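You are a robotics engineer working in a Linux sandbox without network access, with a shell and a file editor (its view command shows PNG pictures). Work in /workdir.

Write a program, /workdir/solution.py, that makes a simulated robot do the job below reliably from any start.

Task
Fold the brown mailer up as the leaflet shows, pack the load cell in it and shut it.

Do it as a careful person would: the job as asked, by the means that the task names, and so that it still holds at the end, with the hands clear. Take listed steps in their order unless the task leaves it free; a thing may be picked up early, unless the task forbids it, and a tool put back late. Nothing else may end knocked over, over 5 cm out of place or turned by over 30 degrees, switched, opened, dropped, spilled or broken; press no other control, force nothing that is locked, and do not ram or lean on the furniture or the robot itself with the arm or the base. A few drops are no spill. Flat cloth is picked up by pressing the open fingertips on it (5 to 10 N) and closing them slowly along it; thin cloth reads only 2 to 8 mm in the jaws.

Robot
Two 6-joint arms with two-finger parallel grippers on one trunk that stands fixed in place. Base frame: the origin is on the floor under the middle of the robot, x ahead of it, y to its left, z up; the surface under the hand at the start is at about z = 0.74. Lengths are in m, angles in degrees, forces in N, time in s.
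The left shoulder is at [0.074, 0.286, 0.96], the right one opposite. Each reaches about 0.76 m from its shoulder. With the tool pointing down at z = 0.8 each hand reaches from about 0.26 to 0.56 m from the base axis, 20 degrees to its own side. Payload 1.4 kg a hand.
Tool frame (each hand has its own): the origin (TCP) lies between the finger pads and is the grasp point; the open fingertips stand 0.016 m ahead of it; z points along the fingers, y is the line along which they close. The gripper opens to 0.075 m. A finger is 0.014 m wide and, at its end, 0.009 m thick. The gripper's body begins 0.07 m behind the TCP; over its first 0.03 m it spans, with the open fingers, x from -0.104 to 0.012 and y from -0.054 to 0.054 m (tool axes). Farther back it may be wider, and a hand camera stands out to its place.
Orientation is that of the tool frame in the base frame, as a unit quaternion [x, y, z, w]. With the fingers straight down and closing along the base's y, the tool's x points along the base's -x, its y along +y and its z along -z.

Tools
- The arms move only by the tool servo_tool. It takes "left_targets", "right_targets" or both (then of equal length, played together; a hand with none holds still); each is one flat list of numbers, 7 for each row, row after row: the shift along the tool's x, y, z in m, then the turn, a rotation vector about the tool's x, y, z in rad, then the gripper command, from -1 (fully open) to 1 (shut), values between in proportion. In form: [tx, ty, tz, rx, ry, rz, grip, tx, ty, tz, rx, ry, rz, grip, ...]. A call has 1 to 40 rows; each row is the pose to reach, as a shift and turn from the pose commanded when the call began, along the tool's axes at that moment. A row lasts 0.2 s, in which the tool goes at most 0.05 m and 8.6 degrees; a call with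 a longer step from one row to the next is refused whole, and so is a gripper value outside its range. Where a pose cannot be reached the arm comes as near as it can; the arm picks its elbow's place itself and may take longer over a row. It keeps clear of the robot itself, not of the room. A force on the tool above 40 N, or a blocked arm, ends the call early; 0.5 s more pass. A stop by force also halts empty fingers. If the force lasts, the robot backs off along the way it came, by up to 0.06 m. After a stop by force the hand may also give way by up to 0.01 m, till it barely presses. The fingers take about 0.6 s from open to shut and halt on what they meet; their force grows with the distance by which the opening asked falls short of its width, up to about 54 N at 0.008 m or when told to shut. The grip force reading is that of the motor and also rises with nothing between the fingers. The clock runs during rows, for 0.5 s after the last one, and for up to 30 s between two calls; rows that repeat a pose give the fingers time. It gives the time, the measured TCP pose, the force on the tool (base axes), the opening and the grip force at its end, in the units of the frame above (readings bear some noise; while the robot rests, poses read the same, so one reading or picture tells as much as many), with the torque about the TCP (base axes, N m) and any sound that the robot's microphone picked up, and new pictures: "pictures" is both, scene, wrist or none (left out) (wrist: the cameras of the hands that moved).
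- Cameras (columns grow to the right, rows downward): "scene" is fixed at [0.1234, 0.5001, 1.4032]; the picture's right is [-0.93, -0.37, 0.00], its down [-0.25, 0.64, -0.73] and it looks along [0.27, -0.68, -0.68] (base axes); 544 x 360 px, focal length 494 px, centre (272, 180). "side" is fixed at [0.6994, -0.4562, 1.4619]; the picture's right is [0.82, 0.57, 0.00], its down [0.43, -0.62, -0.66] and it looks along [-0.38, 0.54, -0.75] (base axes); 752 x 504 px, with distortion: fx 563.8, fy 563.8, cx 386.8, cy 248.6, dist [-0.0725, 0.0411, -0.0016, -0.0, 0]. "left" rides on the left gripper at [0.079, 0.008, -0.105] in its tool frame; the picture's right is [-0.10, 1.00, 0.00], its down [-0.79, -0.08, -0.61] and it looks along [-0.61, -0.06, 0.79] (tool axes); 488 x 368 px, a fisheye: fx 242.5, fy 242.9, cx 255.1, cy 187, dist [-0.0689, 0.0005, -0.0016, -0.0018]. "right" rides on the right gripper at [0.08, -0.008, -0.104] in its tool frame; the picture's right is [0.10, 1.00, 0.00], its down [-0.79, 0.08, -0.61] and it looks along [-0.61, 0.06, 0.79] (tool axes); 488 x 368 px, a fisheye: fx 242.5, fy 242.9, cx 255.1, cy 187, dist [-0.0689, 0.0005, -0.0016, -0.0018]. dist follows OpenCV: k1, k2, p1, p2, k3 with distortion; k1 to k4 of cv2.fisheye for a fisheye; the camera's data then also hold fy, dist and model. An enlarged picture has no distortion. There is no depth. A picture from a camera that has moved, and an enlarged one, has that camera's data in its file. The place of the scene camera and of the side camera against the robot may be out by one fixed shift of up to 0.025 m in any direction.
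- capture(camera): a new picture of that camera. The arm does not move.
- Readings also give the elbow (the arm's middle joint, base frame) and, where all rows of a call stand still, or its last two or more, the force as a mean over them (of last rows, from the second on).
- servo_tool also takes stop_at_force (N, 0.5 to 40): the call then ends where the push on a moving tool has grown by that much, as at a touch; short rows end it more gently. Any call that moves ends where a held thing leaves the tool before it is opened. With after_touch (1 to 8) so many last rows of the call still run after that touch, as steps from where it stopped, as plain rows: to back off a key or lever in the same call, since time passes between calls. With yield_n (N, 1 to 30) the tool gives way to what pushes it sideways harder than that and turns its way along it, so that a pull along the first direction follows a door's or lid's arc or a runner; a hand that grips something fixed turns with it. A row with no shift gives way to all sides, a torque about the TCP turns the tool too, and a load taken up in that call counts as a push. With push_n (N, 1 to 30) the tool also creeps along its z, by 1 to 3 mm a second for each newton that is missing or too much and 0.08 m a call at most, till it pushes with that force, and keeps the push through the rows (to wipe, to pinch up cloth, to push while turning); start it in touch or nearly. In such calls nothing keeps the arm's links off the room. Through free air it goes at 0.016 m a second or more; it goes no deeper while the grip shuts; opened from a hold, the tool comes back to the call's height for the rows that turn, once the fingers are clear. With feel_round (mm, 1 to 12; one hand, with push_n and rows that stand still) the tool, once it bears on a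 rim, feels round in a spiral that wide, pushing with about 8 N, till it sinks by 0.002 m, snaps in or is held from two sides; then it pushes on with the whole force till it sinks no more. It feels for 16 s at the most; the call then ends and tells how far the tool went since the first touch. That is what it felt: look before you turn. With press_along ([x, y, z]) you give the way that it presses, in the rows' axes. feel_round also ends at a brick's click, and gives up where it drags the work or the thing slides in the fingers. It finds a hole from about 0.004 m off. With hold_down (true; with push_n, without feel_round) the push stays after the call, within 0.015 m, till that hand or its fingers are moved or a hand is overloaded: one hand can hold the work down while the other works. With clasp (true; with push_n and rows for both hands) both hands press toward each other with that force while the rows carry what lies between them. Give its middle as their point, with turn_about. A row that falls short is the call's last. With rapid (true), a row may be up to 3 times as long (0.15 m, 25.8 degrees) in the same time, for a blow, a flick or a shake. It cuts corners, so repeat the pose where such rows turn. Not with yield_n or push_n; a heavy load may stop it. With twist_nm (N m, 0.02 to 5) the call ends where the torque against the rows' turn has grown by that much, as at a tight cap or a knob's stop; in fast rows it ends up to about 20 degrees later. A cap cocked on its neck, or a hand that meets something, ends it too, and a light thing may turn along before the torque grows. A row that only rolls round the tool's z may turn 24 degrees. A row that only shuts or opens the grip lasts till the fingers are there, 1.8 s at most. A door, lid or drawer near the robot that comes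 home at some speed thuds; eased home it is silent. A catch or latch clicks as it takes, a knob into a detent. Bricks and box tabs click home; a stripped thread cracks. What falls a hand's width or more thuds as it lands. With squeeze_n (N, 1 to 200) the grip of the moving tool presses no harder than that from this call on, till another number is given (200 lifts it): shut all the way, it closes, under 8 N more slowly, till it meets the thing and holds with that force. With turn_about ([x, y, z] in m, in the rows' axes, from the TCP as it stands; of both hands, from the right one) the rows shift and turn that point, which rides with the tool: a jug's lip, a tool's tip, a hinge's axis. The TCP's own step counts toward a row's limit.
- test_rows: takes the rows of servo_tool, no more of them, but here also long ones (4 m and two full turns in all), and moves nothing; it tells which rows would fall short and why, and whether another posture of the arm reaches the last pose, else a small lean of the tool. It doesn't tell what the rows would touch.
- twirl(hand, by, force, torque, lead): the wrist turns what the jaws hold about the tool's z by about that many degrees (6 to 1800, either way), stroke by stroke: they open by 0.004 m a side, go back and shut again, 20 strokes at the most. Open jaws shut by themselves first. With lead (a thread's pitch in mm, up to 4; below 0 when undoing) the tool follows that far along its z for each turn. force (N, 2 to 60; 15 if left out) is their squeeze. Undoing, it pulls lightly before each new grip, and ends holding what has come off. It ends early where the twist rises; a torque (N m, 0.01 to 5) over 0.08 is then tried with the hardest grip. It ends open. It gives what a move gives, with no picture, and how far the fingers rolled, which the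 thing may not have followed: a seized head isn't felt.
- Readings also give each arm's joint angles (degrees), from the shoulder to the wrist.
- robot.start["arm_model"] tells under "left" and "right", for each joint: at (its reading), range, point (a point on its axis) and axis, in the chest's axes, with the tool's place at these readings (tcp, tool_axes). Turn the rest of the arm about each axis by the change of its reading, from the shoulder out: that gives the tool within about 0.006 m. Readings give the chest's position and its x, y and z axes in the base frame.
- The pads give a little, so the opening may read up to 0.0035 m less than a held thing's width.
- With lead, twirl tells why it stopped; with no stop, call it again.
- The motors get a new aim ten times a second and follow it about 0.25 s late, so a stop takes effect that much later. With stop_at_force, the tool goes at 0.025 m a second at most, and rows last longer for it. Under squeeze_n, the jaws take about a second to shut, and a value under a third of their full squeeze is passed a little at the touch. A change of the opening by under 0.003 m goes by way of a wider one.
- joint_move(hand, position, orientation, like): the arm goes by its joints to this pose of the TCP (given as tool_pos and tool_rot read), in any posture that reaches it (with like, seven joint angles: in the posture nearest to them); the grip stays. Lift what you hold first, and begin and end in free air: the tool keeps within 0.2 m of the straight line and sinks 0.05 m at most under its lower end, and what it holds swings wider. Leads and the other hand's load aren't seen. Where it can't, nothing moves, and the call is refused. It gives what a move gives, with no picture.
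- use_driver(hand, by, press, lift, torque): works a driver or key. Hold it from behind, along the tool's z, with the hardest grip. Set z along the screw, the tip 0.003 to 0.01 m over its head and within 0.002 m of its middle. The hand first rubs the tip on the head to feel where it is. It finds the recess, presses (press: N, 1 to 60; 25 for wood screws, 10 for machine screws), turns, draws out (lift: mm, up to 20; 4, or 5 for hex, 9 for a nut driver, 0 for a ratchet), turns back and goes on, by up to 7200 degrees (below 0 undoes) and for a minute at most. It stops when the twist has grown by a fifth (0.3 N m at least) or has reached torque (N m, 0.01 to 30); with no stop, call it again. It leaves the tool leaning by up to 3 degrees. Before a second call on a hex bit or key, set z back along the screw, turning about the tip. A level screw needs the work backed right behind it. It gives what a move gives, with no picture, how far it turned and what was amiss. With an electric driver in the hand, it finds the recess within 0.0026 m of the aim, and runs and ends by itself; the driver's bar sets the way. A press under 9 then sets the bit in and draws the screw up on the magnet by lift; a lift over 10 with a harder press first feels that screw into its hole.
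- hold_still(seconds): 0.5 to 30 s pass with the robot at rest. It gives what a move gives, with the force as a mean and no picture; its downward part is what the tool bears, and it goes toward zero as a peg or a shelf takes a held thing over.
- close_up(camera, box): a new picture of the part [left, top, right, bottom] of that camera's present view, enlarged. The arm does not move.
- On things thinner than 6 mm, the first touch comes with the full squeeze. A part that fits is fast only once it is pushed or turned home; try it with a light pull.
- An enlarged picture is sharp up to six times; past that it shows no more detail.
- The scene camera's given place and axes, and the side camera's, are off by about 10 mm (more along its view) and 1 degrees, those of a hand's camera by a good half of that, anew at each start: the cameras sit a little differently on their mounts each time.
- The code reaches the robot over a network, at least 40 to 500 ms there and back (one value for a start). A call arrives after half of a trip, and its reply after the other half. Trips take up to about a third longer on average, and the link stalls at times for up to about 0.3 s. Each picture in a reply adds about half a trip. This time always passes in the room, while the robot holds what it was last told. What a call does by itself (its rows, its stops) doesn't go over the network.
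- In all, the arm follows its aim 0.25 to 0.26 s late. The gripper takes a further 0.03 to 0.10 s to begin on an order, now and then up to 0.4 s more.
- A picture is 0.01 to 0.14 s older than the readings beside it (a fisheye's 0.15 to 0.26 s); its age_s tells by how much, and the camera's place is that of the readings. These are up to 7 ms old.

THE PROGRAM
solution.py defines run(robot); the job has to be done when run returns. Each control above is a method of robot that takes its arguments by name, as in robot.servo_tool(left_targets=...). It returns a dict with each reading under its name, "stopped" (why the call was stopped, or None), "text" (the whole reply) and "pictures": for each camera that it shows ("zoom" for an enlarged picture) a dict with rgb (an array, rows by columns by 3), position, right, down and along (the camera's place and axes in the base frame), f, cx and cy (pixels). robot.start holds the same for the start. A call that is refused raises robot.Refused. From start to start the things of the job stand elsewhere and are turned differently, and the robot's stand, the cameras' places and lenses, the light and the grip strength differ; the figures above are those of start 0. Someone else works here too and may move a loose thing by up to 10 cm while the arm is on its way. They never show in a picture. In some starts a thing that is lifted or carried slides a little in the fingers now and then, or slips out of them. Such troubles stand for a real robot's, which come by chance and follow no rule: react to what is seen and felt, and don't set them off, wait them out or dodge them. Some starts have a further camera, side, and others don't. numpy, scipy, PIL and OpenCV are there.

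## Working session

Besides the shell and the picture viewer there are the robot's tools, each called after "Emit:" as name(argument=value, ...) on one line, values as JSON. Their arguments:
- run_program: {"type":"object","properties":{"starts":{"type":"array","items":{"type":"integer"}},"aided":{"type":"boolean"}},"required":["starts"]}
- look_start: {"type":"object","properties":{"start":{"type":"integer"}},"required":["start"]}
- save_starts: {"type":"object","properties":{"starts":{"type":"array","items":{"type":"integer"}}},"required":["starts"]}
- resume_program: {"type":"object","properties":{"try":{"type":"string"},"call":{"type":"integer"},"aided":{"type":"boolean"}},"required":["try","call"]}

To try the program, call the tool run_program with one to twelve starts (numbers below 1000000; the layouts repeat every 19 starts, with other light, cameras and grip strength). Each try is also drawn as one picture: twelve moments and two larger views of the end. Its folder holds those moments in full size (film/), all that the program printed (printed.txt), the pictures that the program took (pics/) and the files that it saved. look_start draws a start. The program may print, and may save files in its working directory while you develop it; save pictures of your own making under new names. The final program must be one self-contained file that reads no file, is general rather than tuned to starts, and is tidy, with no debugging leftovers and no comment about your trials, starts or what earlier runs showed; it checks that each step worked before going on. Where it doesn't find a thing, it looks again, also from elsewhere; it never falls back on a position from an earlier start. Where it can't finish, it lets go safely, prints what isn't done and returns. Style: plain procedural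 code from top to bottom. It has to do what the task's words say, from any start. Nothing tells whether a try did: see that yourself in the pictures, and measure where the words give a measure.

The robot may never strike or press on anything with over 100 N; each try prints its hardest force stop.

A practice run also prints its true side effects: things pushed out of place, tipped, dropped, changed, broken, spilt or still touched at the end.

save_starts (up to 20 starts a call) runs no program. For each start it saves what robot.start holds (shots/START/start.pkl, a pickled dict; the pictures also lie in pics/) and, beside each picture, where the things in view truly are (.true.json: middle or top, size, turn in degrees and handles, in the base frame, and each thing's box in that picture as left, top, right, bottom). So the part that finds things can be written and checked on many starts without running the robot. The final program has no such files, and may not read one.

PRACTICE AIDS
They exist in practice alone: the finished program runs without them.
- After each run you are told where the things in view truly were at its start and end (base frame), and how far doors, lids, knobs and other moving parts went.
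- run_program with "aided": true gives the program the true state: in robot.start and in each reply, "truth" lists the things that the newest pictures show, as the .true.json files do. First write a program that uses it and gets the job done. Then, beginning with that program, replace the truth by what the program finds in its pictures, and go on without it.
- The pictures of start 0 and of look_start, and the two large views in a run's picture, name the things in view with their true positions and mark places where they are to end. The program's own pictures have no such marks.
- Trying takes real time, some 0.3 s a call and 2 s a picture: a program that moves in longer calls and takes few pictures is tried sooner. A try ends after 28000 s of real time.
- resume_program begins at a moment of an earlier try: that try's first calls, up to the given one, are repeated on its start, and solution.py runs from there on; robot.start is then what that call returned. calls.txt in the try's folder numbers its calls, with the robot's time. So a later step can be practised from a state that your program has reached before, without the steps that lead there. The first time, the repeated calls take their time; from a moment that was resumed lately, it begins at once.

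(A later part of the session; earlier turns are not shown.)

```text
truly, at the start (base frame, m): brown mailer middle [0.491, 0.187, 0.741], turned 132.0 degrees; load cell middle [0.59, -0.086, 0.758], turned -166.0 degrees; brown mailer inside top [0.488, 0.184, 0.743], turned 132.0 degrees; brown mailer right back ear middle [0.383, 0.209, 0.741], turned to 0.0 degrees (shut 90.0, open 0.0); brown mailer right lid wing middle [0.337, 0.156, 0.741], turned to 0.0 degrees (shut 90.0, open 0.0); brown mailer right inner wall middle [0.39, 0.301, 0.741], turned to -0.0 degrees (shut 90.0, open 0.0); brown mailer right wall top middle [0.408, 0.281, 0.741], turned to -0.0 degrees (shut 90.0, open 0.0); brown mailer right outer wall middle [0.426, 0.26, 0.741], turned to -0.0 degrees (shut 90.0, open 0.0); red cable nut middle [0.485, -0.277, 0.897], turned -90.0 degrees; cable bushing middle [0.485, -0.277, 0.881], turned -90.0 degrees; brown mailer back wall middle [0.44, 0.141, 0.741], turned to -0.0 degrees (shut 90.0, open 0.0); brown mailer lid middle [0.39, 0.097, 0.741], turned to -0.0 degrees (shut 90.0, open 0.0); blue head plate middle [0.485, -0.277, 0.869], turned -90.0 degrees; rubber middle [0.485, -0.277, 0.855], turned -90.0 degrees; brown mailer right front ear middle [0.483, 0.298, 0.741], turned to -0.0 degrees (shut 90.0, open 0.0); neck disc middle [0.485, -0.277, 0.842], turned -90.0 degrees
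truly, at the end (base frame, m): brown mailer middle [0.417, 0.199, 0.741], turned -97.0 degrees; load cell middle [0.424, 0.2, 0.761], turned -125.0 degrees; brown mailer inside top [0.421, 0.198, 0.743], turned -97.0 degrees; red cable nut middle [0.485, -0.277, 0.897], turned -90.0 degrees; cable bushing middle [0.485, -0.277, 0.881], turned -90.0 degrees; blue head plate middle [0.485, -0.277, 0.869], turned -90.0 degrees; rubber middle [0.485, -0.277, 0.855], turned -90.0 degrees; brown mailer left wall top middle [0.426, 0.268, 0.791], turned to 79.1 degrees (shut 90.0, open 0.0); neck disc middle [0.485, -0.277, 0.842], turned -90.0 degrees; brown mailer left front ear middle [0.399, 0.272, 0.766], turned to 89.3 degrees (shut 90.0, open 0.0); rubber middle [0.485, -0.277, 0.83], turned -90.0 degrees; neck disc middle [0.485, -0.277, 0.817], turned -90.0 degrees; brown mailer left lid wing middle [0.426, 0.258, 0.771], turned to 97.4 degrees (shut 90.0, open 0.0); brown mailer left outer wall middle [0.426, 0.272, 0.766], turned to 89.5 degrees (shut 90.0, open 0.0); brown mailer left inner wall middle [0.426, 0.265, 0.768], turned to 99.9 degrees (shut 90.0, open 0.0); brown mailer front wall middle [0.371, 0.205, 0.765], turned to 85.0 degrees (shut 90.0, open 0.0)
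truly, parts that move: brown mailer right back ear turns from 90 (shut) to 0 (open) degrees: 0 at the start, -2.6 to 159.9 on the way, 89.3 at the end; brown mailer right lid wing turns from 90 (shut) to 0 (open) degrees: 0 at the start, 0 to 172 on the way, 103.3 at the end; brown mailer right inner wall turns from 90 (shut) to 0 (open) degrees: -0 at the start, -0.1 to 109.5 on the way, 100 at the end; brown mailer right wall top turns from 90 (shut) to 0 (open) degrees: -0 at the start, -0.1 to 94.5 on the way, 79 at the end; brown mailer right outer wall turns from 90 (shut) to 0 (open) degrees: -0 at the start, -0 to 90.5 on the way, 89.5 at the end; brown mailer back wall turns from 90 (shut) to 0 (open) degrees: -0 at the start, -0 to 136.5 on the way, 91.5 at the end; brown mailer lid turns from 90 (shut) to 0 (open) degrees: -0 at the start, -4.7 to 91.7 on the way, 91.6 at the end; brown mailer right front ear turns from 90 (shut) to 0 (open) degrees: -0 at the start, -0 to 137.2 on the way, 89.3 at the end

start 114: the program ran to its end; ended at 875 s after 424 calls; force stops 0; side effects: none; picture: runs/094_start114/film.png
truly, at the start (base frame, m): brown mailer middle [0.294, -0.034, 0.741], turned -102.0 degrees; load cell middle [0.368, -0.214, 0.758], turned 69.0 degrees; brown mailer inside top [0.298, -0.035, 0.743], turned -102.0 degrees; brown mailer left front ear middle [0.247, 0.067, 0.741], turned to -0.0 degrees (shut 90.0, open 0.0); brown mailer left outer wall middle [0.315, 0.062, 0.741], turned to -0.0 degrees (shut 90.0, open 0.0); brown mailer front wall middle [0.227, -0.019, 0.741], turned to 0.0 degrees (shut 90.0, open 0.0); brown mailer left wall top middle [0.321, 0.089, 0.741], turned to -0.0 degrees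 (shut 90.0, open 0.0); cracked rubber middle [0.415, -0.337, 0.748], turned -90.0 degrees; brown mailer left inner wall middle [0.326, 0.116, 0.741], turned to -0.0 degrees (shut 90.0, open 0.0); brown mailer left back ear middle [0.378, 0.038, 0.741], turned to 0.0 degrees (shut 90.0, open 0.0); brown mailer right back ear middle [0.341, -0.134, 0.741], turned to 0.0 degrees (shut 90.0, open 0.0); brown mailer right inner wall middle [0.262, -0.183, 0.741], turned to -0.0 degrees (shut 90.0, open 0.0); brown mailer right lid wing middle [0.41, -0.14, 0.741], turned to 0.0 degrees (shut 90.0, open 0.0); brown mailer back wall middle [0.361, -0.048, 0.741], turned to -0.0 degrees (shut 90.0, open 0.0); red cable nut middle [0.385, -0.477, 0.897], turned -90.0 degrees; brown mailer right wall top middle [0.267, -0.157, 0.741], turned to -0.0 degrees (shut 90.0, open 0.0)
truly, at the end (base frame, m): brown mailer middle [0.444, 0.033, 0.741], turned -91.0 degrees; load cell middle [0.443, 0.034, 0.761], turned 128.0 degrees; brown mailer inside top [0.448, 0.033, 0.743], turned -91.0 degrees; red cable nut middle [0.385, -0.477, 0.897], turned -90.0 degrees; cable bushing middle [0.385, -0.477, 0.881], turned -90.0 degrees; blue head plate middle [0.385, -0.477, 0.869], turned -90.0 degrees; rubber middle [0.385, -0.477, 0.855], turned -90.0 degrees; neck disc middle [0.385, -0.477, 0.842], turned -90.0 degrees; rubber middle [0.385, -0.477, 0.83], turned -90.0 degrees; neck disc middle [0.385, -0.477, 0.817], turned -90.0 degrees; rubber middle [0.385, -0.477, 0.805], turned -90.0 degrees; neck disc middle [0.385, -0.477, 0.792], turned -90.0 degrees; rubber middle [0.385, -0.477, 0.78], turned -90.0 degrees; cracked rubber middle [0.415, -0.337, 0.748], turned -90.0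 degrees; brown mailer left wall top middle [0.446, 0.103, 0.791], turned to 78.6 degrees (shut 90.0, open 0.0); brown mailer left front ear middle [0.42, 0.104, 0.765], turned to 89.3 degrees (shut 90.0, open 0.0)
truly, parts that move: brown mailer left front ear turns from 90 (shut) to 0 (open) degrees: -0 at the start, -0 to 137 on the way, 89.3 at the end; brown mailer left outer wall turns from 90 (shut) to 0 (open) degrees: -0 at the start, -0 to 90.5 on the way, 89.5 at the end; brown mailer front wall turns from 90 (shut) to 0 (open) degrees: 0 at the start, 0 to 98.3 on the way, 88.8 at the end; brown mailer left wall top turns from 90 (shut) to 0 (open) degrees: -0 at the start, -0 to 95 on the way, 78.6 at the end; brown mailer left inner wall turns from 90 (shut) to 0 (open) degrees: -0 at the start, -0 to 111 on the way, 100.4 at the end; brown mailer left back ear turns from 90 (shut) to 0 (open) degrees: 0 at the start, -1.4 to 155.3 on the way, 89.3 at the end; brown mailer right back ear turns from 90 (shut) to 0 (open) degrees: 0 at the start, -1.4 to 156.3 on the way, 89.3 at the end; brown mailer right inner wall turns from 90 (shut) to 0 (open) degrees: -0 at the start, -0 to 111.1 on the way, 99.4 at the end

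start 123: the program ran to its end; ended at 952 s after 448 calls; force stops 0; side effects: none; picture: runs/094_start123/film.png
truly, at the start (base frame, m): brown mailer middle [0.247, 0.026, 0.741], turned -53.0 degrees; load cell middle [0.415, -0.17, 0.758], turned 161.0 degrees; brown mailer inside top [0.25, 0.028, 0.743], turned -53.0 degrees; cracked rubber middle [0.415, -0.337, 0.748], turned -90.0 degrees; brown mailer right inner wall middle [0.338, -0.097, 0.741], turned to -0.0 degrees (shut 90.0, open 0.0); brown mailer right wall top middle [0.322, -0.075, 0.741], turned to -0.0 degrees (shut 90.0, open 0.0); red cable nut middle [0.385, -0.477, 0.897], turned -90.0 degrees; cable bushing middle [0.385, -0.477, 0.881], turned -90.0 degrees; blue head plate middle [0.385, -0.477, 0.869], turned -90.0 degrees; brown mailer right outer wall middle [0.306, -0.053, 0.741], turned to -0.0 degrees (shut 90.0, open 0.0); brown mailer right front ear middle [0.246, -0.085, 0.741], turned to -0.0 degrees (shut 90.0, open 0.0); rubber middle [0.385, -0.477, 0.855], turned -90.0 degrees; brown mailer left lid wing middle [0.309, 0.171, 0.741], turned to 0.0 degrees (shut 90.0, open 0.0); brown mailer left back ear middle [0.248, 0.137, 0.741], turned to 0.0 degrees (shut 90.0, open 0.0); brown mailer lid middle [0.356, 0.107, 0.741], turned to -0.0 degrees (shut 90.0, open 0.0); neck disc middle [0.385, -0.477, 0.842], turned -90.0 degrees
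truly, at the end (base frame, m): brown mailer middle [0.429, 0.032, 0.741], turned -99.0 degrees; load cell middle [0.436, 0.033, 0.761], turned 124.0 degrees; brown mailer inside top [0.433, 0.031, 0.743], turned -99.0 degrees; red cable nut middle [0.385, -0.477, 0.897], turned -90.0 degrees; cable bushing middle [0.385, -0.477, 0.881], turned -90.0 degrees; blue head plate middle [0.385, -0.477, 0.869], turned -90.0 degrees; rubber middle [0.385, -0.477, 0.855], turned -90.0 degrees; neck disc middle [0.385, -0.477, 0.842], turned -90.0 degrees; rubber middle [0.385, -0.477, 0.83], turned -90.0 degrees; neck disc middle [0.385, -0.477, 0.817], turned -90.0 degrees; rubber middle [0.385, -0.477, 0.805], turned -90.0 degrees; neck disc middle [0.385, -0.477, 0.792], turned -90.0 degrees; rubber middle [0.385, -0.477, 0.78], turned -90.0 degrees; cracked rubber middle [0.415, -0.337, 0.748], turned -90.0 degrees; brown mailer left wall top middle [0.44, 0.101, 0.791], turned to 78.4 degrees (shut 90.0, open 0.0); brown mailer left outer wall middle [0.441, 0.105, 0.766], turned to 89.5 degrees (shut 90.0, open 0.0)
truly, parts that move: brown mailer right inner wall turns from 90 (shut) to 0 (open) degrees: -0 at the start, -0 to 110.2 on the way, 99.6 at the end; brown mailer right wall top turns from 90 (shut) to 0 (open) degrees: -0 at the start, -0 to 98.4 on the way, 79.4 at the end; brown mailer right outer wall turns from 90 (shut) to 0 (open) degrees: -0 at the start, -0 to 90.5 on the way, 89.5 at the end; brown mailer right front ear turns from 90 (shut) to 0 (open) degrees: -0 at the start, -0 to 143.5 on the way, 89.3 at the end; brown mailer left lid wing turns from 90 (shut) to 0 (open) degrees: 0 at the start, -0.1 to 172 on the way, 97 at the end; brown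 mailer left back ear turns from 90 (shut) to 0 (open) degrees: 0 at the start, -2.5 to 155.3 on the way, 89.3 at the end; brown mailer lid turns from 90 (shut) to 0 (open) degrees: -0 at the start, -2.5 to 91.8 on the way, 91.7 at the end; brown mailer back wall turns from 90 (shut) to 0 (open) degrees: -0 at the start, -0.5 to 136.4 on the way, 91.4 at the end
```

```bash
cd /workdir; for s in 96 97 98 100 101 103 105 106 109 112 114 123; do echo "#### $s $(grep -E '^(>>|FAILED|CRASH|DONE)' runs/094_start$s/out.txt | cut -c1-110 | tr '\n' '|') $(grep ' look ' runs/094_start$s/out.txt | tail -n 1 | sed 's#/-99##g')"; done; awk '/== 10/{f=1} f' runs/094_start101/out.txt | cut -c1-200| head -40;  awk '/== 11/{f=1} f' runs/094_start106/out.txt | sed 's#/-99##g' | cut -c1-200| head -40; grep -n "^def carry_cell" -B42 -A50 src/p4.py
```

```text
#### 96 DONE t 945.5|   400 look l [439  68 -95]  front=88 back=92 q 0.98
#### 97 >> 96 Trying to raise the front wall: stopped in row 2 (right hand): the force on the tool passed its limit at|DONE t 989.8|   424 look l [430  35 -95]  front=90 back=93 q 0.99
#### 98 DONE t 1109.2|   428 look l [423  91 -96]  front=89 back=92 q 0.95
#### 100 DONE t 840.3|   407 look l [ 412  182 -103]  front=89 back=92 q 0.99
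#### 101 >> 329 Trying to pack the load cell: the load cell is not in sight.|>> 344 Trying to pack the load cell: the load cell is not in sight.|>> 359 Trying to pack the load cell: the load cell is not in sight.|>> 374 Trying to pack the load cell: the load cell is not in sight.|>> 389 Trying to pack the load cell: the load cell is not in sight.|>> 404 Trying to pack the load cell: the load cell is not in sight.|FAILED 10|   396 look r [428 174 -89]  front=88 back=88 q 0.93
#### 103 >> 340 Trying to pack the load cell: the load cell slipped out.|DONE t 1012.3|   457 look l [445 122 -94]  front=87 back=92 q 0.99
#### 105 DONE t 879.5|   421 look l [424 108 -99]  front=87 back=92 q 0.94
#### 106 DONE t 927.1|   455 look l [388  60 -98]  front=89 back=74 q 0.99
#### 109 >> 110 Trying to raise the front wall: stopped in row 2 (left hand): the force on the tool passed its limit at|DONE t 1401.5|   523 look l [424 215 -93]  front=86 back=91 q 0.95
#### 112 >> 83 Trying to raise the front wall: stopped in row 4 (left hand): the force on the tool passed its limit at |DONE t 870.1|   426 look l [411 202 -97]  front=85 back=92 q 0.97
#### 114 DONE t 874.7|   419 look l [443  32 -91]  front=87 back=92 q 0.96
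#### 123 >> 94 Trying to raise the back wall: the right hand missed the front wall.|DONE t 952.4|   443 look l [ 443   34 -100]  front=87 back=91 q 0.97
== 10 pack the load cell call 310 t 739.3 
  312 look r [429 173 -89]  front=88/-99 back=89/-99 q 0.91
  314 disc True [ 1. -2.] 1.10 
  317 disc True [0. 2.] 0.86 
  323 disc False [ 27. -27.] 0.17 
  325 disc False [14. -2.] 0.13 
  327 disc False [25. 25.] 0.01 
  329 disc False [13. 27.] 0.26 
>> 329 Trying to pack the load cell: the load cell is not in sight.
  336 look r [428 174 -89]  front=88/-99 back=89/-99 q 0.94
  338 disc False [16. 27.] 0.15 
  340 disc False [11. 15.] 0.52 
  342 disc False [-26.  -1.] 0.02 
  344 disc False [14. 27.] 0.29 
>> 344 Trying to pack the load cell: the load cell is not in sight.
  351 look r [428 174 -89]  front=88/-99 back=88/-99 q 0.97
  353 disc False [16. -1.] 0.14 
  355 disc False [12. 14.] 0.51 
  357 disc False [26. 25.] 0.01 
  359 disc False [14. 27.] 0.30 
>> 359 Trying to pack the load cell: the load cell is not in sight.
  366 look r [428 174 -89]  front=88/-99 back=89/-99 q 0.92
  368 disc False [ 17. -27.] 0.16 
  370 disc False [11. 14.] 0.52 
  372 disc False [-11. -12.] 0.01 
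  374 disc False [13. 27.] 0.30 
>> 374 Trying to pack the load cell: the load cell is not in sight.
  381 look r [428 173 -89]  front=88/-99 back=89/-99 q 0.92
  383 disc False [16. -7.] 0.17 
  385 disc False [10. 15.] 0.51 
  387 disc False [27. 27.] 0.01 
  389 disc False [15. 27.] 0.29 
>> 389 Trying to pack the load cell: the load cell is not in sight.
  396 look r [428 174 -89]  front=88/-99 back=88/-99 q 0.93
  398 disc False [15.  1.] 0.15 
  400 disc False [11. 15.] 0.51 
  402 disc False [19. 24.] 0.01 
  404 disc False [14. 27.] 0.26 
>> 404 Trying to pack the load cell: the load cell is not in sight.
FAILED 10
== 11 shut the lid call 359 t 739.7 
  362 look l [413  69 -91]  front=86 back=77 q 0.94
  369 look r [411  68 -91]  front=88 back=74 q 0.95
  389 look l [404  67 -91]  front=88 back=69 lid=10 wingR=170 q 0.95
  410 look l [401  66 -91]  front=86 back=68 wingL=100 q 0.96
  415 look l [400  59 -94]  front=77 back=87 lid=30 q 0.80 0.81
  ! 428 ['fold_flap'] stopped stopped in row 2 (left hand): the held thing left the tool; the commanded pose is now the measured one
  ! 432 ['leave_wing'] stopped stopped in row 6 (left hand): the held thing left the tool; the commanded pose is now the measured one
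  453 look l [390  62 -97]  front=87 back=74 lid=101 flap=87 wingR=97 q 0.98 0.88 0.70
== 12 square the front wall call 453 t 907.3 
  455 look l [388  60 -98]  front=89 back=74 q 0.99
DONE t 927.1
22-
23-
24-def cell_key(place, turn, gap, load=0):
25-    return key(place, turn, (0, 0, 2), gap, load * Z, FLOOR_PLAN)
26-
27-
28-def cell_turns(hand, end, headings):
29-    """The hand's turns for picking the cell up and for setting it down: alike in lean, so that it stays level."""
30-    start = np.r_[S['cell'], 23]
31-
32-    def room(place, turn):
33-        keys = [cell_key(place + up * Z, turn, 66) for up in (0, 50, 100)]
34-        return min(15, room_for(hand, keys), *[room_by_card(k) + 12 for k in keys[1:]])
35-
36-    def option(place, choices, by):
37-        return max(((room(place, turn), turn) for turn in (lean(a, a, by) for a in choices)), key=lambda pair: pair[0])
38-
39-    around = towards_shoulder(hand, start) + np.array([0, 25, -25, 50, -50, 80, -80])
40-    plans = [(option(start, around, by), option(end, headings, by)) for by in (38, 45, 30, 22, 52, 15, 5)]
41-    (_, pick), (_, drop) = max(plans, key=lambda plan: min(plan[0][0], plan[1][0]))
42-    return pick, drop
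43-
44-
45-def pick_cell(hand, end, headings):
46-    """Grip the cell, after a last look from just above it; gives that key and the turn for setting it down."""
47-    for _ in range(4):
48-        pick, drop = cell_turns(hand, end, headings)
49-        k = cell_key([*S['cell'], 23], pick, 75)
50-        travel(hand, vary(k, 100 * Z), squeeze_n=200)
51-        move(hand, vary(k, 62 * Z), hold=2)
52-        if cell_seen_near(glance(hand), S['cell'], 14, least=0.5):
53-            k = cell_key([*S['cell'], 23], pick, 75)
54-            move(hand, vary(k, 35 * Z), k, step=12, hold=1)
55-            move(hand, vary(k, gap=0), hold=2, squeeze_n=30)
56-            if 46 < opening(hand) < 66:
57-                return vary(k, gap=0), drop
58-            move(hand, k, hold=2, squeeze_n=200)
59-        move(hand, vary(k, 100 * Z))
60-        look_for_cell(hand)
61-    raise Trouble('the load cell was missed')
62-
63-
64:def carry_cell(hand, route, headings):
65-    """Take the cell along these places of its foot; at the last one, the hand leans to one of the headings."""
66-    route = np.array(route) + 23 * Z
67-    k, drop = pick_cell(hand, route[-1], headings)
68-    k, down = vary(k, push=CELL_WEIGHT * Z), cell_key(route[-1], drop, 0, CELL_WEIGHT)
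69-    swing = spin_of(drop @ k['turn'].T)
70-    crossing = [vary(k, u * (route[0] - k['place']) + (1 - u) * 20 * Z, turn=spin(u * swing) @ k['turn'])
71-                for u in np.linspace(0, 1, 6)]
72-    entering = [vary(down, place=place) for place in route[1:-1]] + [vary(down, 12 * Z)]
73-    for keys in (crossing, entering, [down, eased(down)]):
74-        move(hand, *keys, step=20 if keys is crossing else 12, hold=1)
75-        S['cell'] = apply(tool_pose(hand), down['point'])[:2]
76-        if opening(hand) < 46:
77-            raise Trouble('the load cell slipped out')
78-    down = eased(down, gap=min(opening(hand) + 12, 75))
79-    move(hand, down, hold=1, squeeze_n=200)
80-    move(hand, backed(down, 24, 25), backed(down, 24, 80), step=15)
81-
82-
83-def set_cell_aside():
84-    """Stand the cell in the far corner by the tape, unless it is out of the way already."""
85-    park('left')
86-    look_for_cell('right')
87-    area, (x, y) = S['area'], S['cell']
88-    corner = np.array([min(area['far'] - 55, 600), area['tape']])
89-    if x < corner[0] - 25 or y > corner[1] + 25:
90-        outline = outline_on_table(S['mailer'])
91-        spots = [corner + shift for shift in ((0, 0), (0, -20), (-20, -20), (0, -40), (-30, -40))]
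92-        spot = max(spots, key=lambda spot: min(norm(outline - spot, axis=1).min(), 45))
93-        carry_cell('right', [(*spot, 20), (*spot, 0)], towards_shoulder('right', spot) + np.array([0, 25, -25]))
94-        look_for_cell('right')
95-    park('right')
96-
97-
98-# ---------------------------------------------------------------- the front wall
99-
100-def heel_key(stance, y, by, gap, push=(0, 0, 0), span=None):
101-    """The rear finger on the card at y, and the hand rolled back about it."""
102-    x, camera, aside = stance
103-    turn = lean(camera, 90, by) @ ry(aside)
104-    point = (-7 * np.sign(aside), np.sign(turn[1, 1]) * ((span or gap) / 2 + 7.5), END[2])
105-    return key((x, y, CARD), turn, point, gap, push)
106-
107-
108-def lever_plan(frame):
109-    """The room to lever the front wall up, with the best hand and its stance: place, camera's side and lean."""
110-    def room(hand, stance):
111-        keys = [heel_key(stance, y, by, 62, -20 * Z) for y, by in ((-30, -3), (-44, 28), (-17, 28))]
112-        keys = [vary(k, frame=frame) for k in keys + [eased(keys[0], 70 * Z)]]
113-        return min(room_for(hand, keys), 30) - (abs(stance[0]) + abs(stance[2])) / 15
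114-
```

View /workdir/runs/094_start106/film.png

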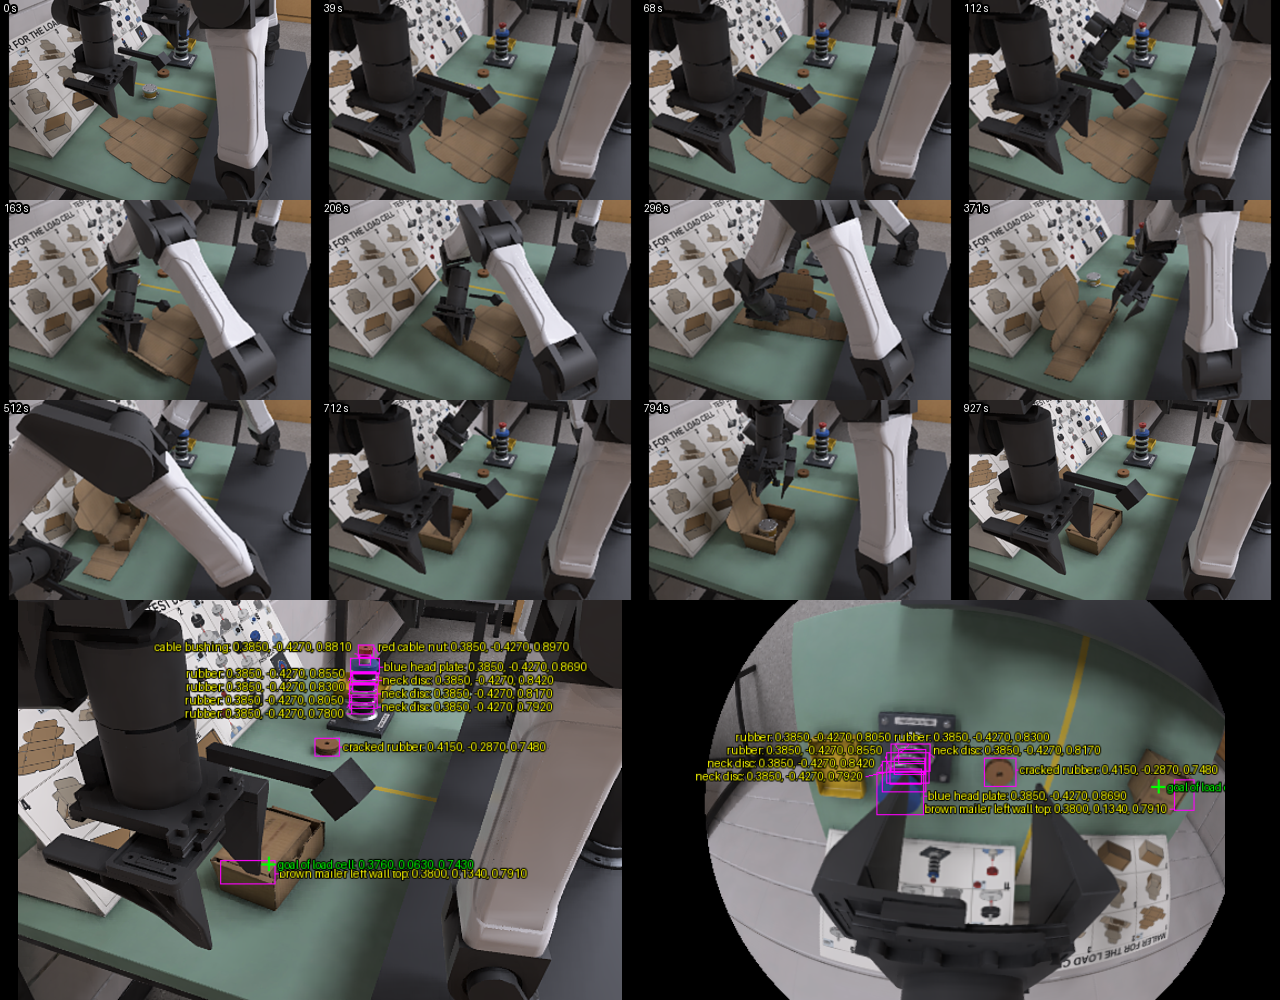

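```bash
cd /workdir; sed -n 1,22p src/p4.py; grep -n "def cell_seen_near" -B2 -A32 src/*.py | cut -d- -f3- | cut -c1-170; grep -n "^def find_cell" -A45 src/*.py | cut -d- -f3- ; grep -n "^def find_disc" -A45 src/*.py | cut -d- -f3-; python3 dev/fw.py 94.101:313:323:r | cut -c1-150; grep -n "disc" runs/094_start101/out.txt | head; ls runs/094_start101/pics/*.png | tail -n 38 | head -n 10
```

```text
# ---------------------------------------------------------------- making room

def outline_on_table(frame):
    places, _, owners = COARSE_RIM
    points = place_points(placed_panels(frame, S['angles']), places, owners)
    return points[points[:, 2] < TABLE + 70, :2]


def kept_clear(frame):
    """The nearest pose at which the mailer lies on the table, clear of the leaflet, the tape and the cell."""
    area, frame = S['area'], frame.copy()
    for _ in range(40):
        outline = outline_on_table(frame)
        push = np.array([min(area['far'] - 15 - outline[:, 0].max(), 0),
                         max(area['tape'] - 20 - outline[:, 1].min(), 0)], float)
        push += [max(area['near'] + 70 - frame[0, 3], 0), min(area['left'] - 70 - frame[1, 3], 0)]
        push += unit(frame[:2, 3] - S['cell']) * max(55 - norm(outline - S['cell'], axis=1).min(), 0)
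        if norm(push) < 1:
            break
        frame[:2, 3] += unit(push) * min(norm(push), 10)
    return frame

def find_disc(*a):
    out = _disc(*a); DISC[0] = out; return out
src/harness.py:75:def cell_seen_near(view, place, *a, **k):
    ok = _near(view, place, *a, **k); t = TRUTH.get('load cell')
    say(f'  {N[0]} disc', ok, DISC[0][0] - place, '%.2f' % DISC[0][1], '' if t is None else DISC[0][0] - np.array(t['centre'][:2]) * 1000); return ok
def solve_calibration(s):
    out = _cal(s); say('  cal', len(s), 'worst %.1f' % out[3], *out[1].values(), 'q', min(SHARE)); return out
_play = play
def play(paths, *a, **k):
    st = [f for f in traceback.extract_stack() if f.filename == __file__]
    out = _play(paths, *a, **k)
    names = [f.name for f in st]
    hit = [f for f in st if f.name in TRACE or f.lineno in TRACE]
    if hit and names.count('play') == 1 and 'travel' not in names and 'look' not in names:
        TRUTH.clear(); r = S['robot'].capture(camera=CAM); t = TRUTH.get('brown mailer', {})
        cv2.imwrite(f'tr{N[0]:03d}.jpg', r['pictures'][CAM]['rgb'][..., ::-1])
        say(f'    {N[0]} {hit[-1].name}:{hit[-1].lineno}', *[f'{h[0]}{np.round(fingertips(h)).astype(int)} g{opening(h):.1f}' for h in paths], '|', *[f'{n}={v:.0f}' for n
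    return out
TRIES = 3
def attempt(name, step, _a=attempt):
    if TRIES > 1: return _a(name, step)
    try: step(); return True
    except Trouble as e: say('>>', N[0], e)
def run(robot):
    global print
    print = print_
    os.makedirs('.', exist_ok=True)
    spy = Spy(robot); first = 0
    if STATE and robot.start['clock'] > 0:
        st, N[0], first, T = min(pickle.loads(base64.b64decode(STATE)), key=lambda m: abs(m[0]['reply']['clock'] - robot.start['clock'])); S.update({'clicked': False, 'ma
    else:
        for t in robot.start.get('truth') or []: TRUTH[t['name']] = t
        begin(spy); LOG.append((-1, [], small(robot.start), dict(S['aim']))); N[0] = 0
    try:
        for index, (name, step) in list(enumerate(STEPS))[first:]:



src/p3.py:497:def cell_seen_near(view, place, within, least=0.6):
    """Whether this view shows the cell's top so near to a place; if so, the cell's place is brought up to date."""
    reach = within + 42
    grid = place + np.mgrid[-reach:reach + 1, -reach:reach + 1].transpose(1, 2, 0)
    spot, score = find_disc([view], grid, CELL_HEIGHT)
    found = score > least and norm(spot - place) < within
    if found:
        S['cell'] = spot
    return found


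def look_for_cell(hand):
    """Find the cell's top from close by; if it is not where it was, search the table and look again."""
    options = [(camera, 0, by, distance) for distance in (230, 290, 350) for by in (0, 12, 25, 40)
               for camera in (45, -45, 0, 90, -90)]
    middle = np.array([(S['area']['near'] + S['area']['far']) / 2, S['area']['tape'] + 60])
    for overview in (False, False, True, False):
        place = middle if overview else S['cell']
        k = next(sight_keys(hand, np.r_[place, TABLE + CELL_HEIGHT], options[40:] if overview else options), None)
        if k:
            view = snapshot(hand, k)
            if cell_seen_near(view, place, 25):
                return
            S['cell'] = find_disc([view], cell_ground(), CELL_HEIGHT)[0]
    raise Trouble('the load cell is not in sight')


src/harness.py:73:def find_disc(*a):
    out = _disc(*a); DISC[0] = out; return out
def cell_seen_near(view, place, *a, **k):
    ok = _near(view, place, *a, **k); t = TRUTH.get('load cell')
    say(f'  {N[0]} disc', ok, DISC[0][0] - place, '%.2f' % DISC[0][1], '' if t is None else DISC[0][0] - np.array(t['centre'][:2]) * 1000); return ok
def solve_calibration(s):
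    out = _cal(s); say('  cal', len(s), 'worst %.1f' % out[3], *out[1].values(), 'q', min(SHARE)); return out
_play = play
def play(paths, *a, **k):
    st = [f for f in traceback.extract_stack() if f.filename == __file__]
    out = _play(paths, *a, **k)
    names = [f.name for f in st]
    hit = [f for f in st if f.name in TRACE or f.lineno in TRACE]
    if hit and names.count('play') == 1 and 'travel' not in names and 'look' not in names:
        TRUTH.clear(); r = S['robot'].capture(camera=CAM); t = TRUTH.get('brown mailer', {})
        cv2.imwrite(f'tr{N[0]:03d}.jpg', r['pictures'][CAM]['rgb'][..., ::-1])
        say(f'    {N[0]} {hit[-1].name}:{hit[-1].lineno}', *[f'{h[0]}{np.round(fingertips(h)).astype(int)} g{opening(h):.1f}' for h in paths], '|', *[f'{n}={v:.0f}' for n, v in tang().items() if abs(v) > 2], '|', np.int32(np.array(t.get('centre', [0])) * 1000), t.get('yaw'), t.get('tilt'))
    return out
TRIES = 3
def attempt(name, step, _a=attempt):
    if TRIES > 1: return _a(name, step)
    try: step(); return True
    except Trouble as e: say('>>', N[0], e)
def run(robot):
    global print
    print = print_
    os.makedirs('.', exist_ok=True)
    spy = Spy(robot); first = 0
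    if STATE and robot.start['clock'] > 0:
        st, N[0], first, T = min(pickle.loads(base64.b64decode(STATE)), key=lambda m: abs(m[0]['reply']['clock'] - robot.start['clock'])); S.update({'clicked': False, 'maybe': (), 'adrift': set(), **st}); S['robot'] = spy; TRUTH.update(T)
    else:
        for t in robot.start.get('truth') or []: TRUTH[t['name']] = t
        begin(spy); LOG.append((-1, [], small(robot.start), dict(S['aim']))); N[0] = 0
    try:
        for index, (name, step) in list(enumerate(STEPS))[first:]:
            MARKS[index] = (state(), N[0], index, copy.deepcopy(TRUTH))
            if index == UNTIL: break
            say('==', index, name, 'call', N[0], 't', S['reply']['clock'], {k: int(v) for k, v in S['area'].items()} if index == 2 else '')
            if not attempt(name, step): say('FAILED', index); break
        else: stand_back(); say('DONE t', S['reply']['clock'])
    except Exception:
        say('CRASH', '\n'.join(l for l in traceback.format_exc().split('\n')[-7:]))
    finally:
        pickle.dump(LOG, open('log.pkl', 'wb')); pickle.dump(MARKS, open('marks.pkl', 'wb')); pickle.dump(LOOKS, open('looks.pkl', 'wb'))

src/p2.py:141:def find_disc(views, grid, height):
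    """The place on the grid that looks most like the cell's bright round top, and how much it does."""
    step = grid[1, 0, 0] - grid[0, 0, 0]
    metal, _ = from_above(views, 'metal', height, grid)
    half = int(40 / step)
    radius = np.hypot(*np.mgrid[-half:half + 1, -half:half + 1]) * step
    disc, ring = radius < CELL_RADIUS, (radius >= CELL_RADIUS) & (radius < 38)
    score = cv2.filter2D(metal, -1, np.float32(disc / disc.sum() - ring / ring.sum()))
    if step < 2:
        score = 0.4 * score + round_edges(views[0], grid, height)
    grid, score = grid[half:-half, half:-half], score[half:-half, half:-half]
    spot = np.unravel_index(score.argmax(), score.shape)
    return grid[spot], score[spot]


# ---------------------------------------------------------------- fitting the model to a picture

def overlap(view, frames):
    """How much card, less how much mat, the picture shows within the model's silhouette."""
    places, _, owners = COARSE_RIM
    pixels = project(view['lens'], place_points(frames, places, owners))
    shape = np.zeros(view['small'].shape, np.uint8)
    for outline in np.split(np.int32(pixels * 4), np.flatnonzero(np.diff(owners)) + 1):
        cv2.fillPoly(shape, [outline], 1, shift=3)
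    return 4 * float((view['small'] * shape).sum())


def edge_support(view, frames):
    """The length of the model's visible edges that the picture bears out, less the rest."""
    places, steps, owners = COARSE_RIM
    points = place_points(frames, places, owners)
    visible = first_hit(frames, points, [0]) > 1 - 4 / norm(points, axis=1)
    pixels = project(view['lens'], points)
    along = project(view['lens'], place_points(frames, places + steps, owners)) - pixels
    across = unit(along[:, ::-1] * [1, -1])
    beside = pixels[:, None] + np.array([-1.5, 0, 1.5])[:, None] * across[:, None]
    contrast = abs((sample(view['slope'], beside) * across[:, None]).sum(2)).max(1)
    weight = visible * sample(view['open'], beside).min(1) * norm(along, axis=1)
    return float(weight @ (np.minimum(contrast / 0.04, 1) - 0.4))


def rough_fit(view, frame, angles, spreads, slack):
    """Search over the mailer's place on the table and the angles named in spreads; gives the best score, too."""
    camera, names = inv(camera_pose(view)), list(spreads)
    start = np.r_[planar(frame), [angles.get(name, 0) for name in names]]
    spread = np.r_[slack, slack, slack / 3, list(spreads.values())]
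## 94.101
315 pick_c r [314.  92. 110.] [231.  94. 110.] g75.1 Fest [ 0. -0.  1.] read [-4.  6.  0.] 
316 pick_c r [314.  93.  77.] [231.  95.  77.] g75.1 Fest [-0.  1. -1.] read [ 1. -0.  0.] 
318 pick_c r [310. 100.  28.] [227. 103.  30.] g75.1 Fest [-1.  4. -6.] read [ 2. -2.  5.] 
319 pick_c r [275.  93.  15.] [266.  93.  15.] g0.3 Fest [-0.  1. -2.] read [ 0. -0.  1.] 
320 pick_c r [312.  91.  14.] [229.  94.  14.] g75.0 Fest [-0.  1. -2.] read [ 0. -1.  1.] 
321 pick_c r [313.  91. 109.] [230.  94. 109.] g75.0 Fest [ 0. -1.  1.] read [-3.  4. -2.] 
5:  42 disc True [ 0. -9.] 0.98 
6:  45 disc True [ 2. -1.] 1.05 
7:  54 disc True [-3.  0.] 1.07 
49:  314 disc True [ 1. -2.] 1.10 
50:  317 disc True [0. 2.] 0.86 
51:  323 disc False [ 27. -27.] 0.17 
52:  325 disc False [14. -2.] 0.13 
53:  327 disc False [25. 25.] 0.01 
54:  329 disc False [13. 27.] 0.26 
57:  338 disc False [16. 27.] 0.15 
runs/094_start101/pics/302_left.png
runs/094_start101/pics/305_left.png
runs/094_start101/pics/314_right.png
runs/094_start101/pics/331_left.png
runs/094_start101/pics/351_right.png
runs/094_start101/pics/354_right.png
runs/094_start101/pics/356_right.png
runs/094_start101/pics/358_right.png
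runs/094_start101/pics/362_right.png
runs/094_start101/pics/368_right.png
```

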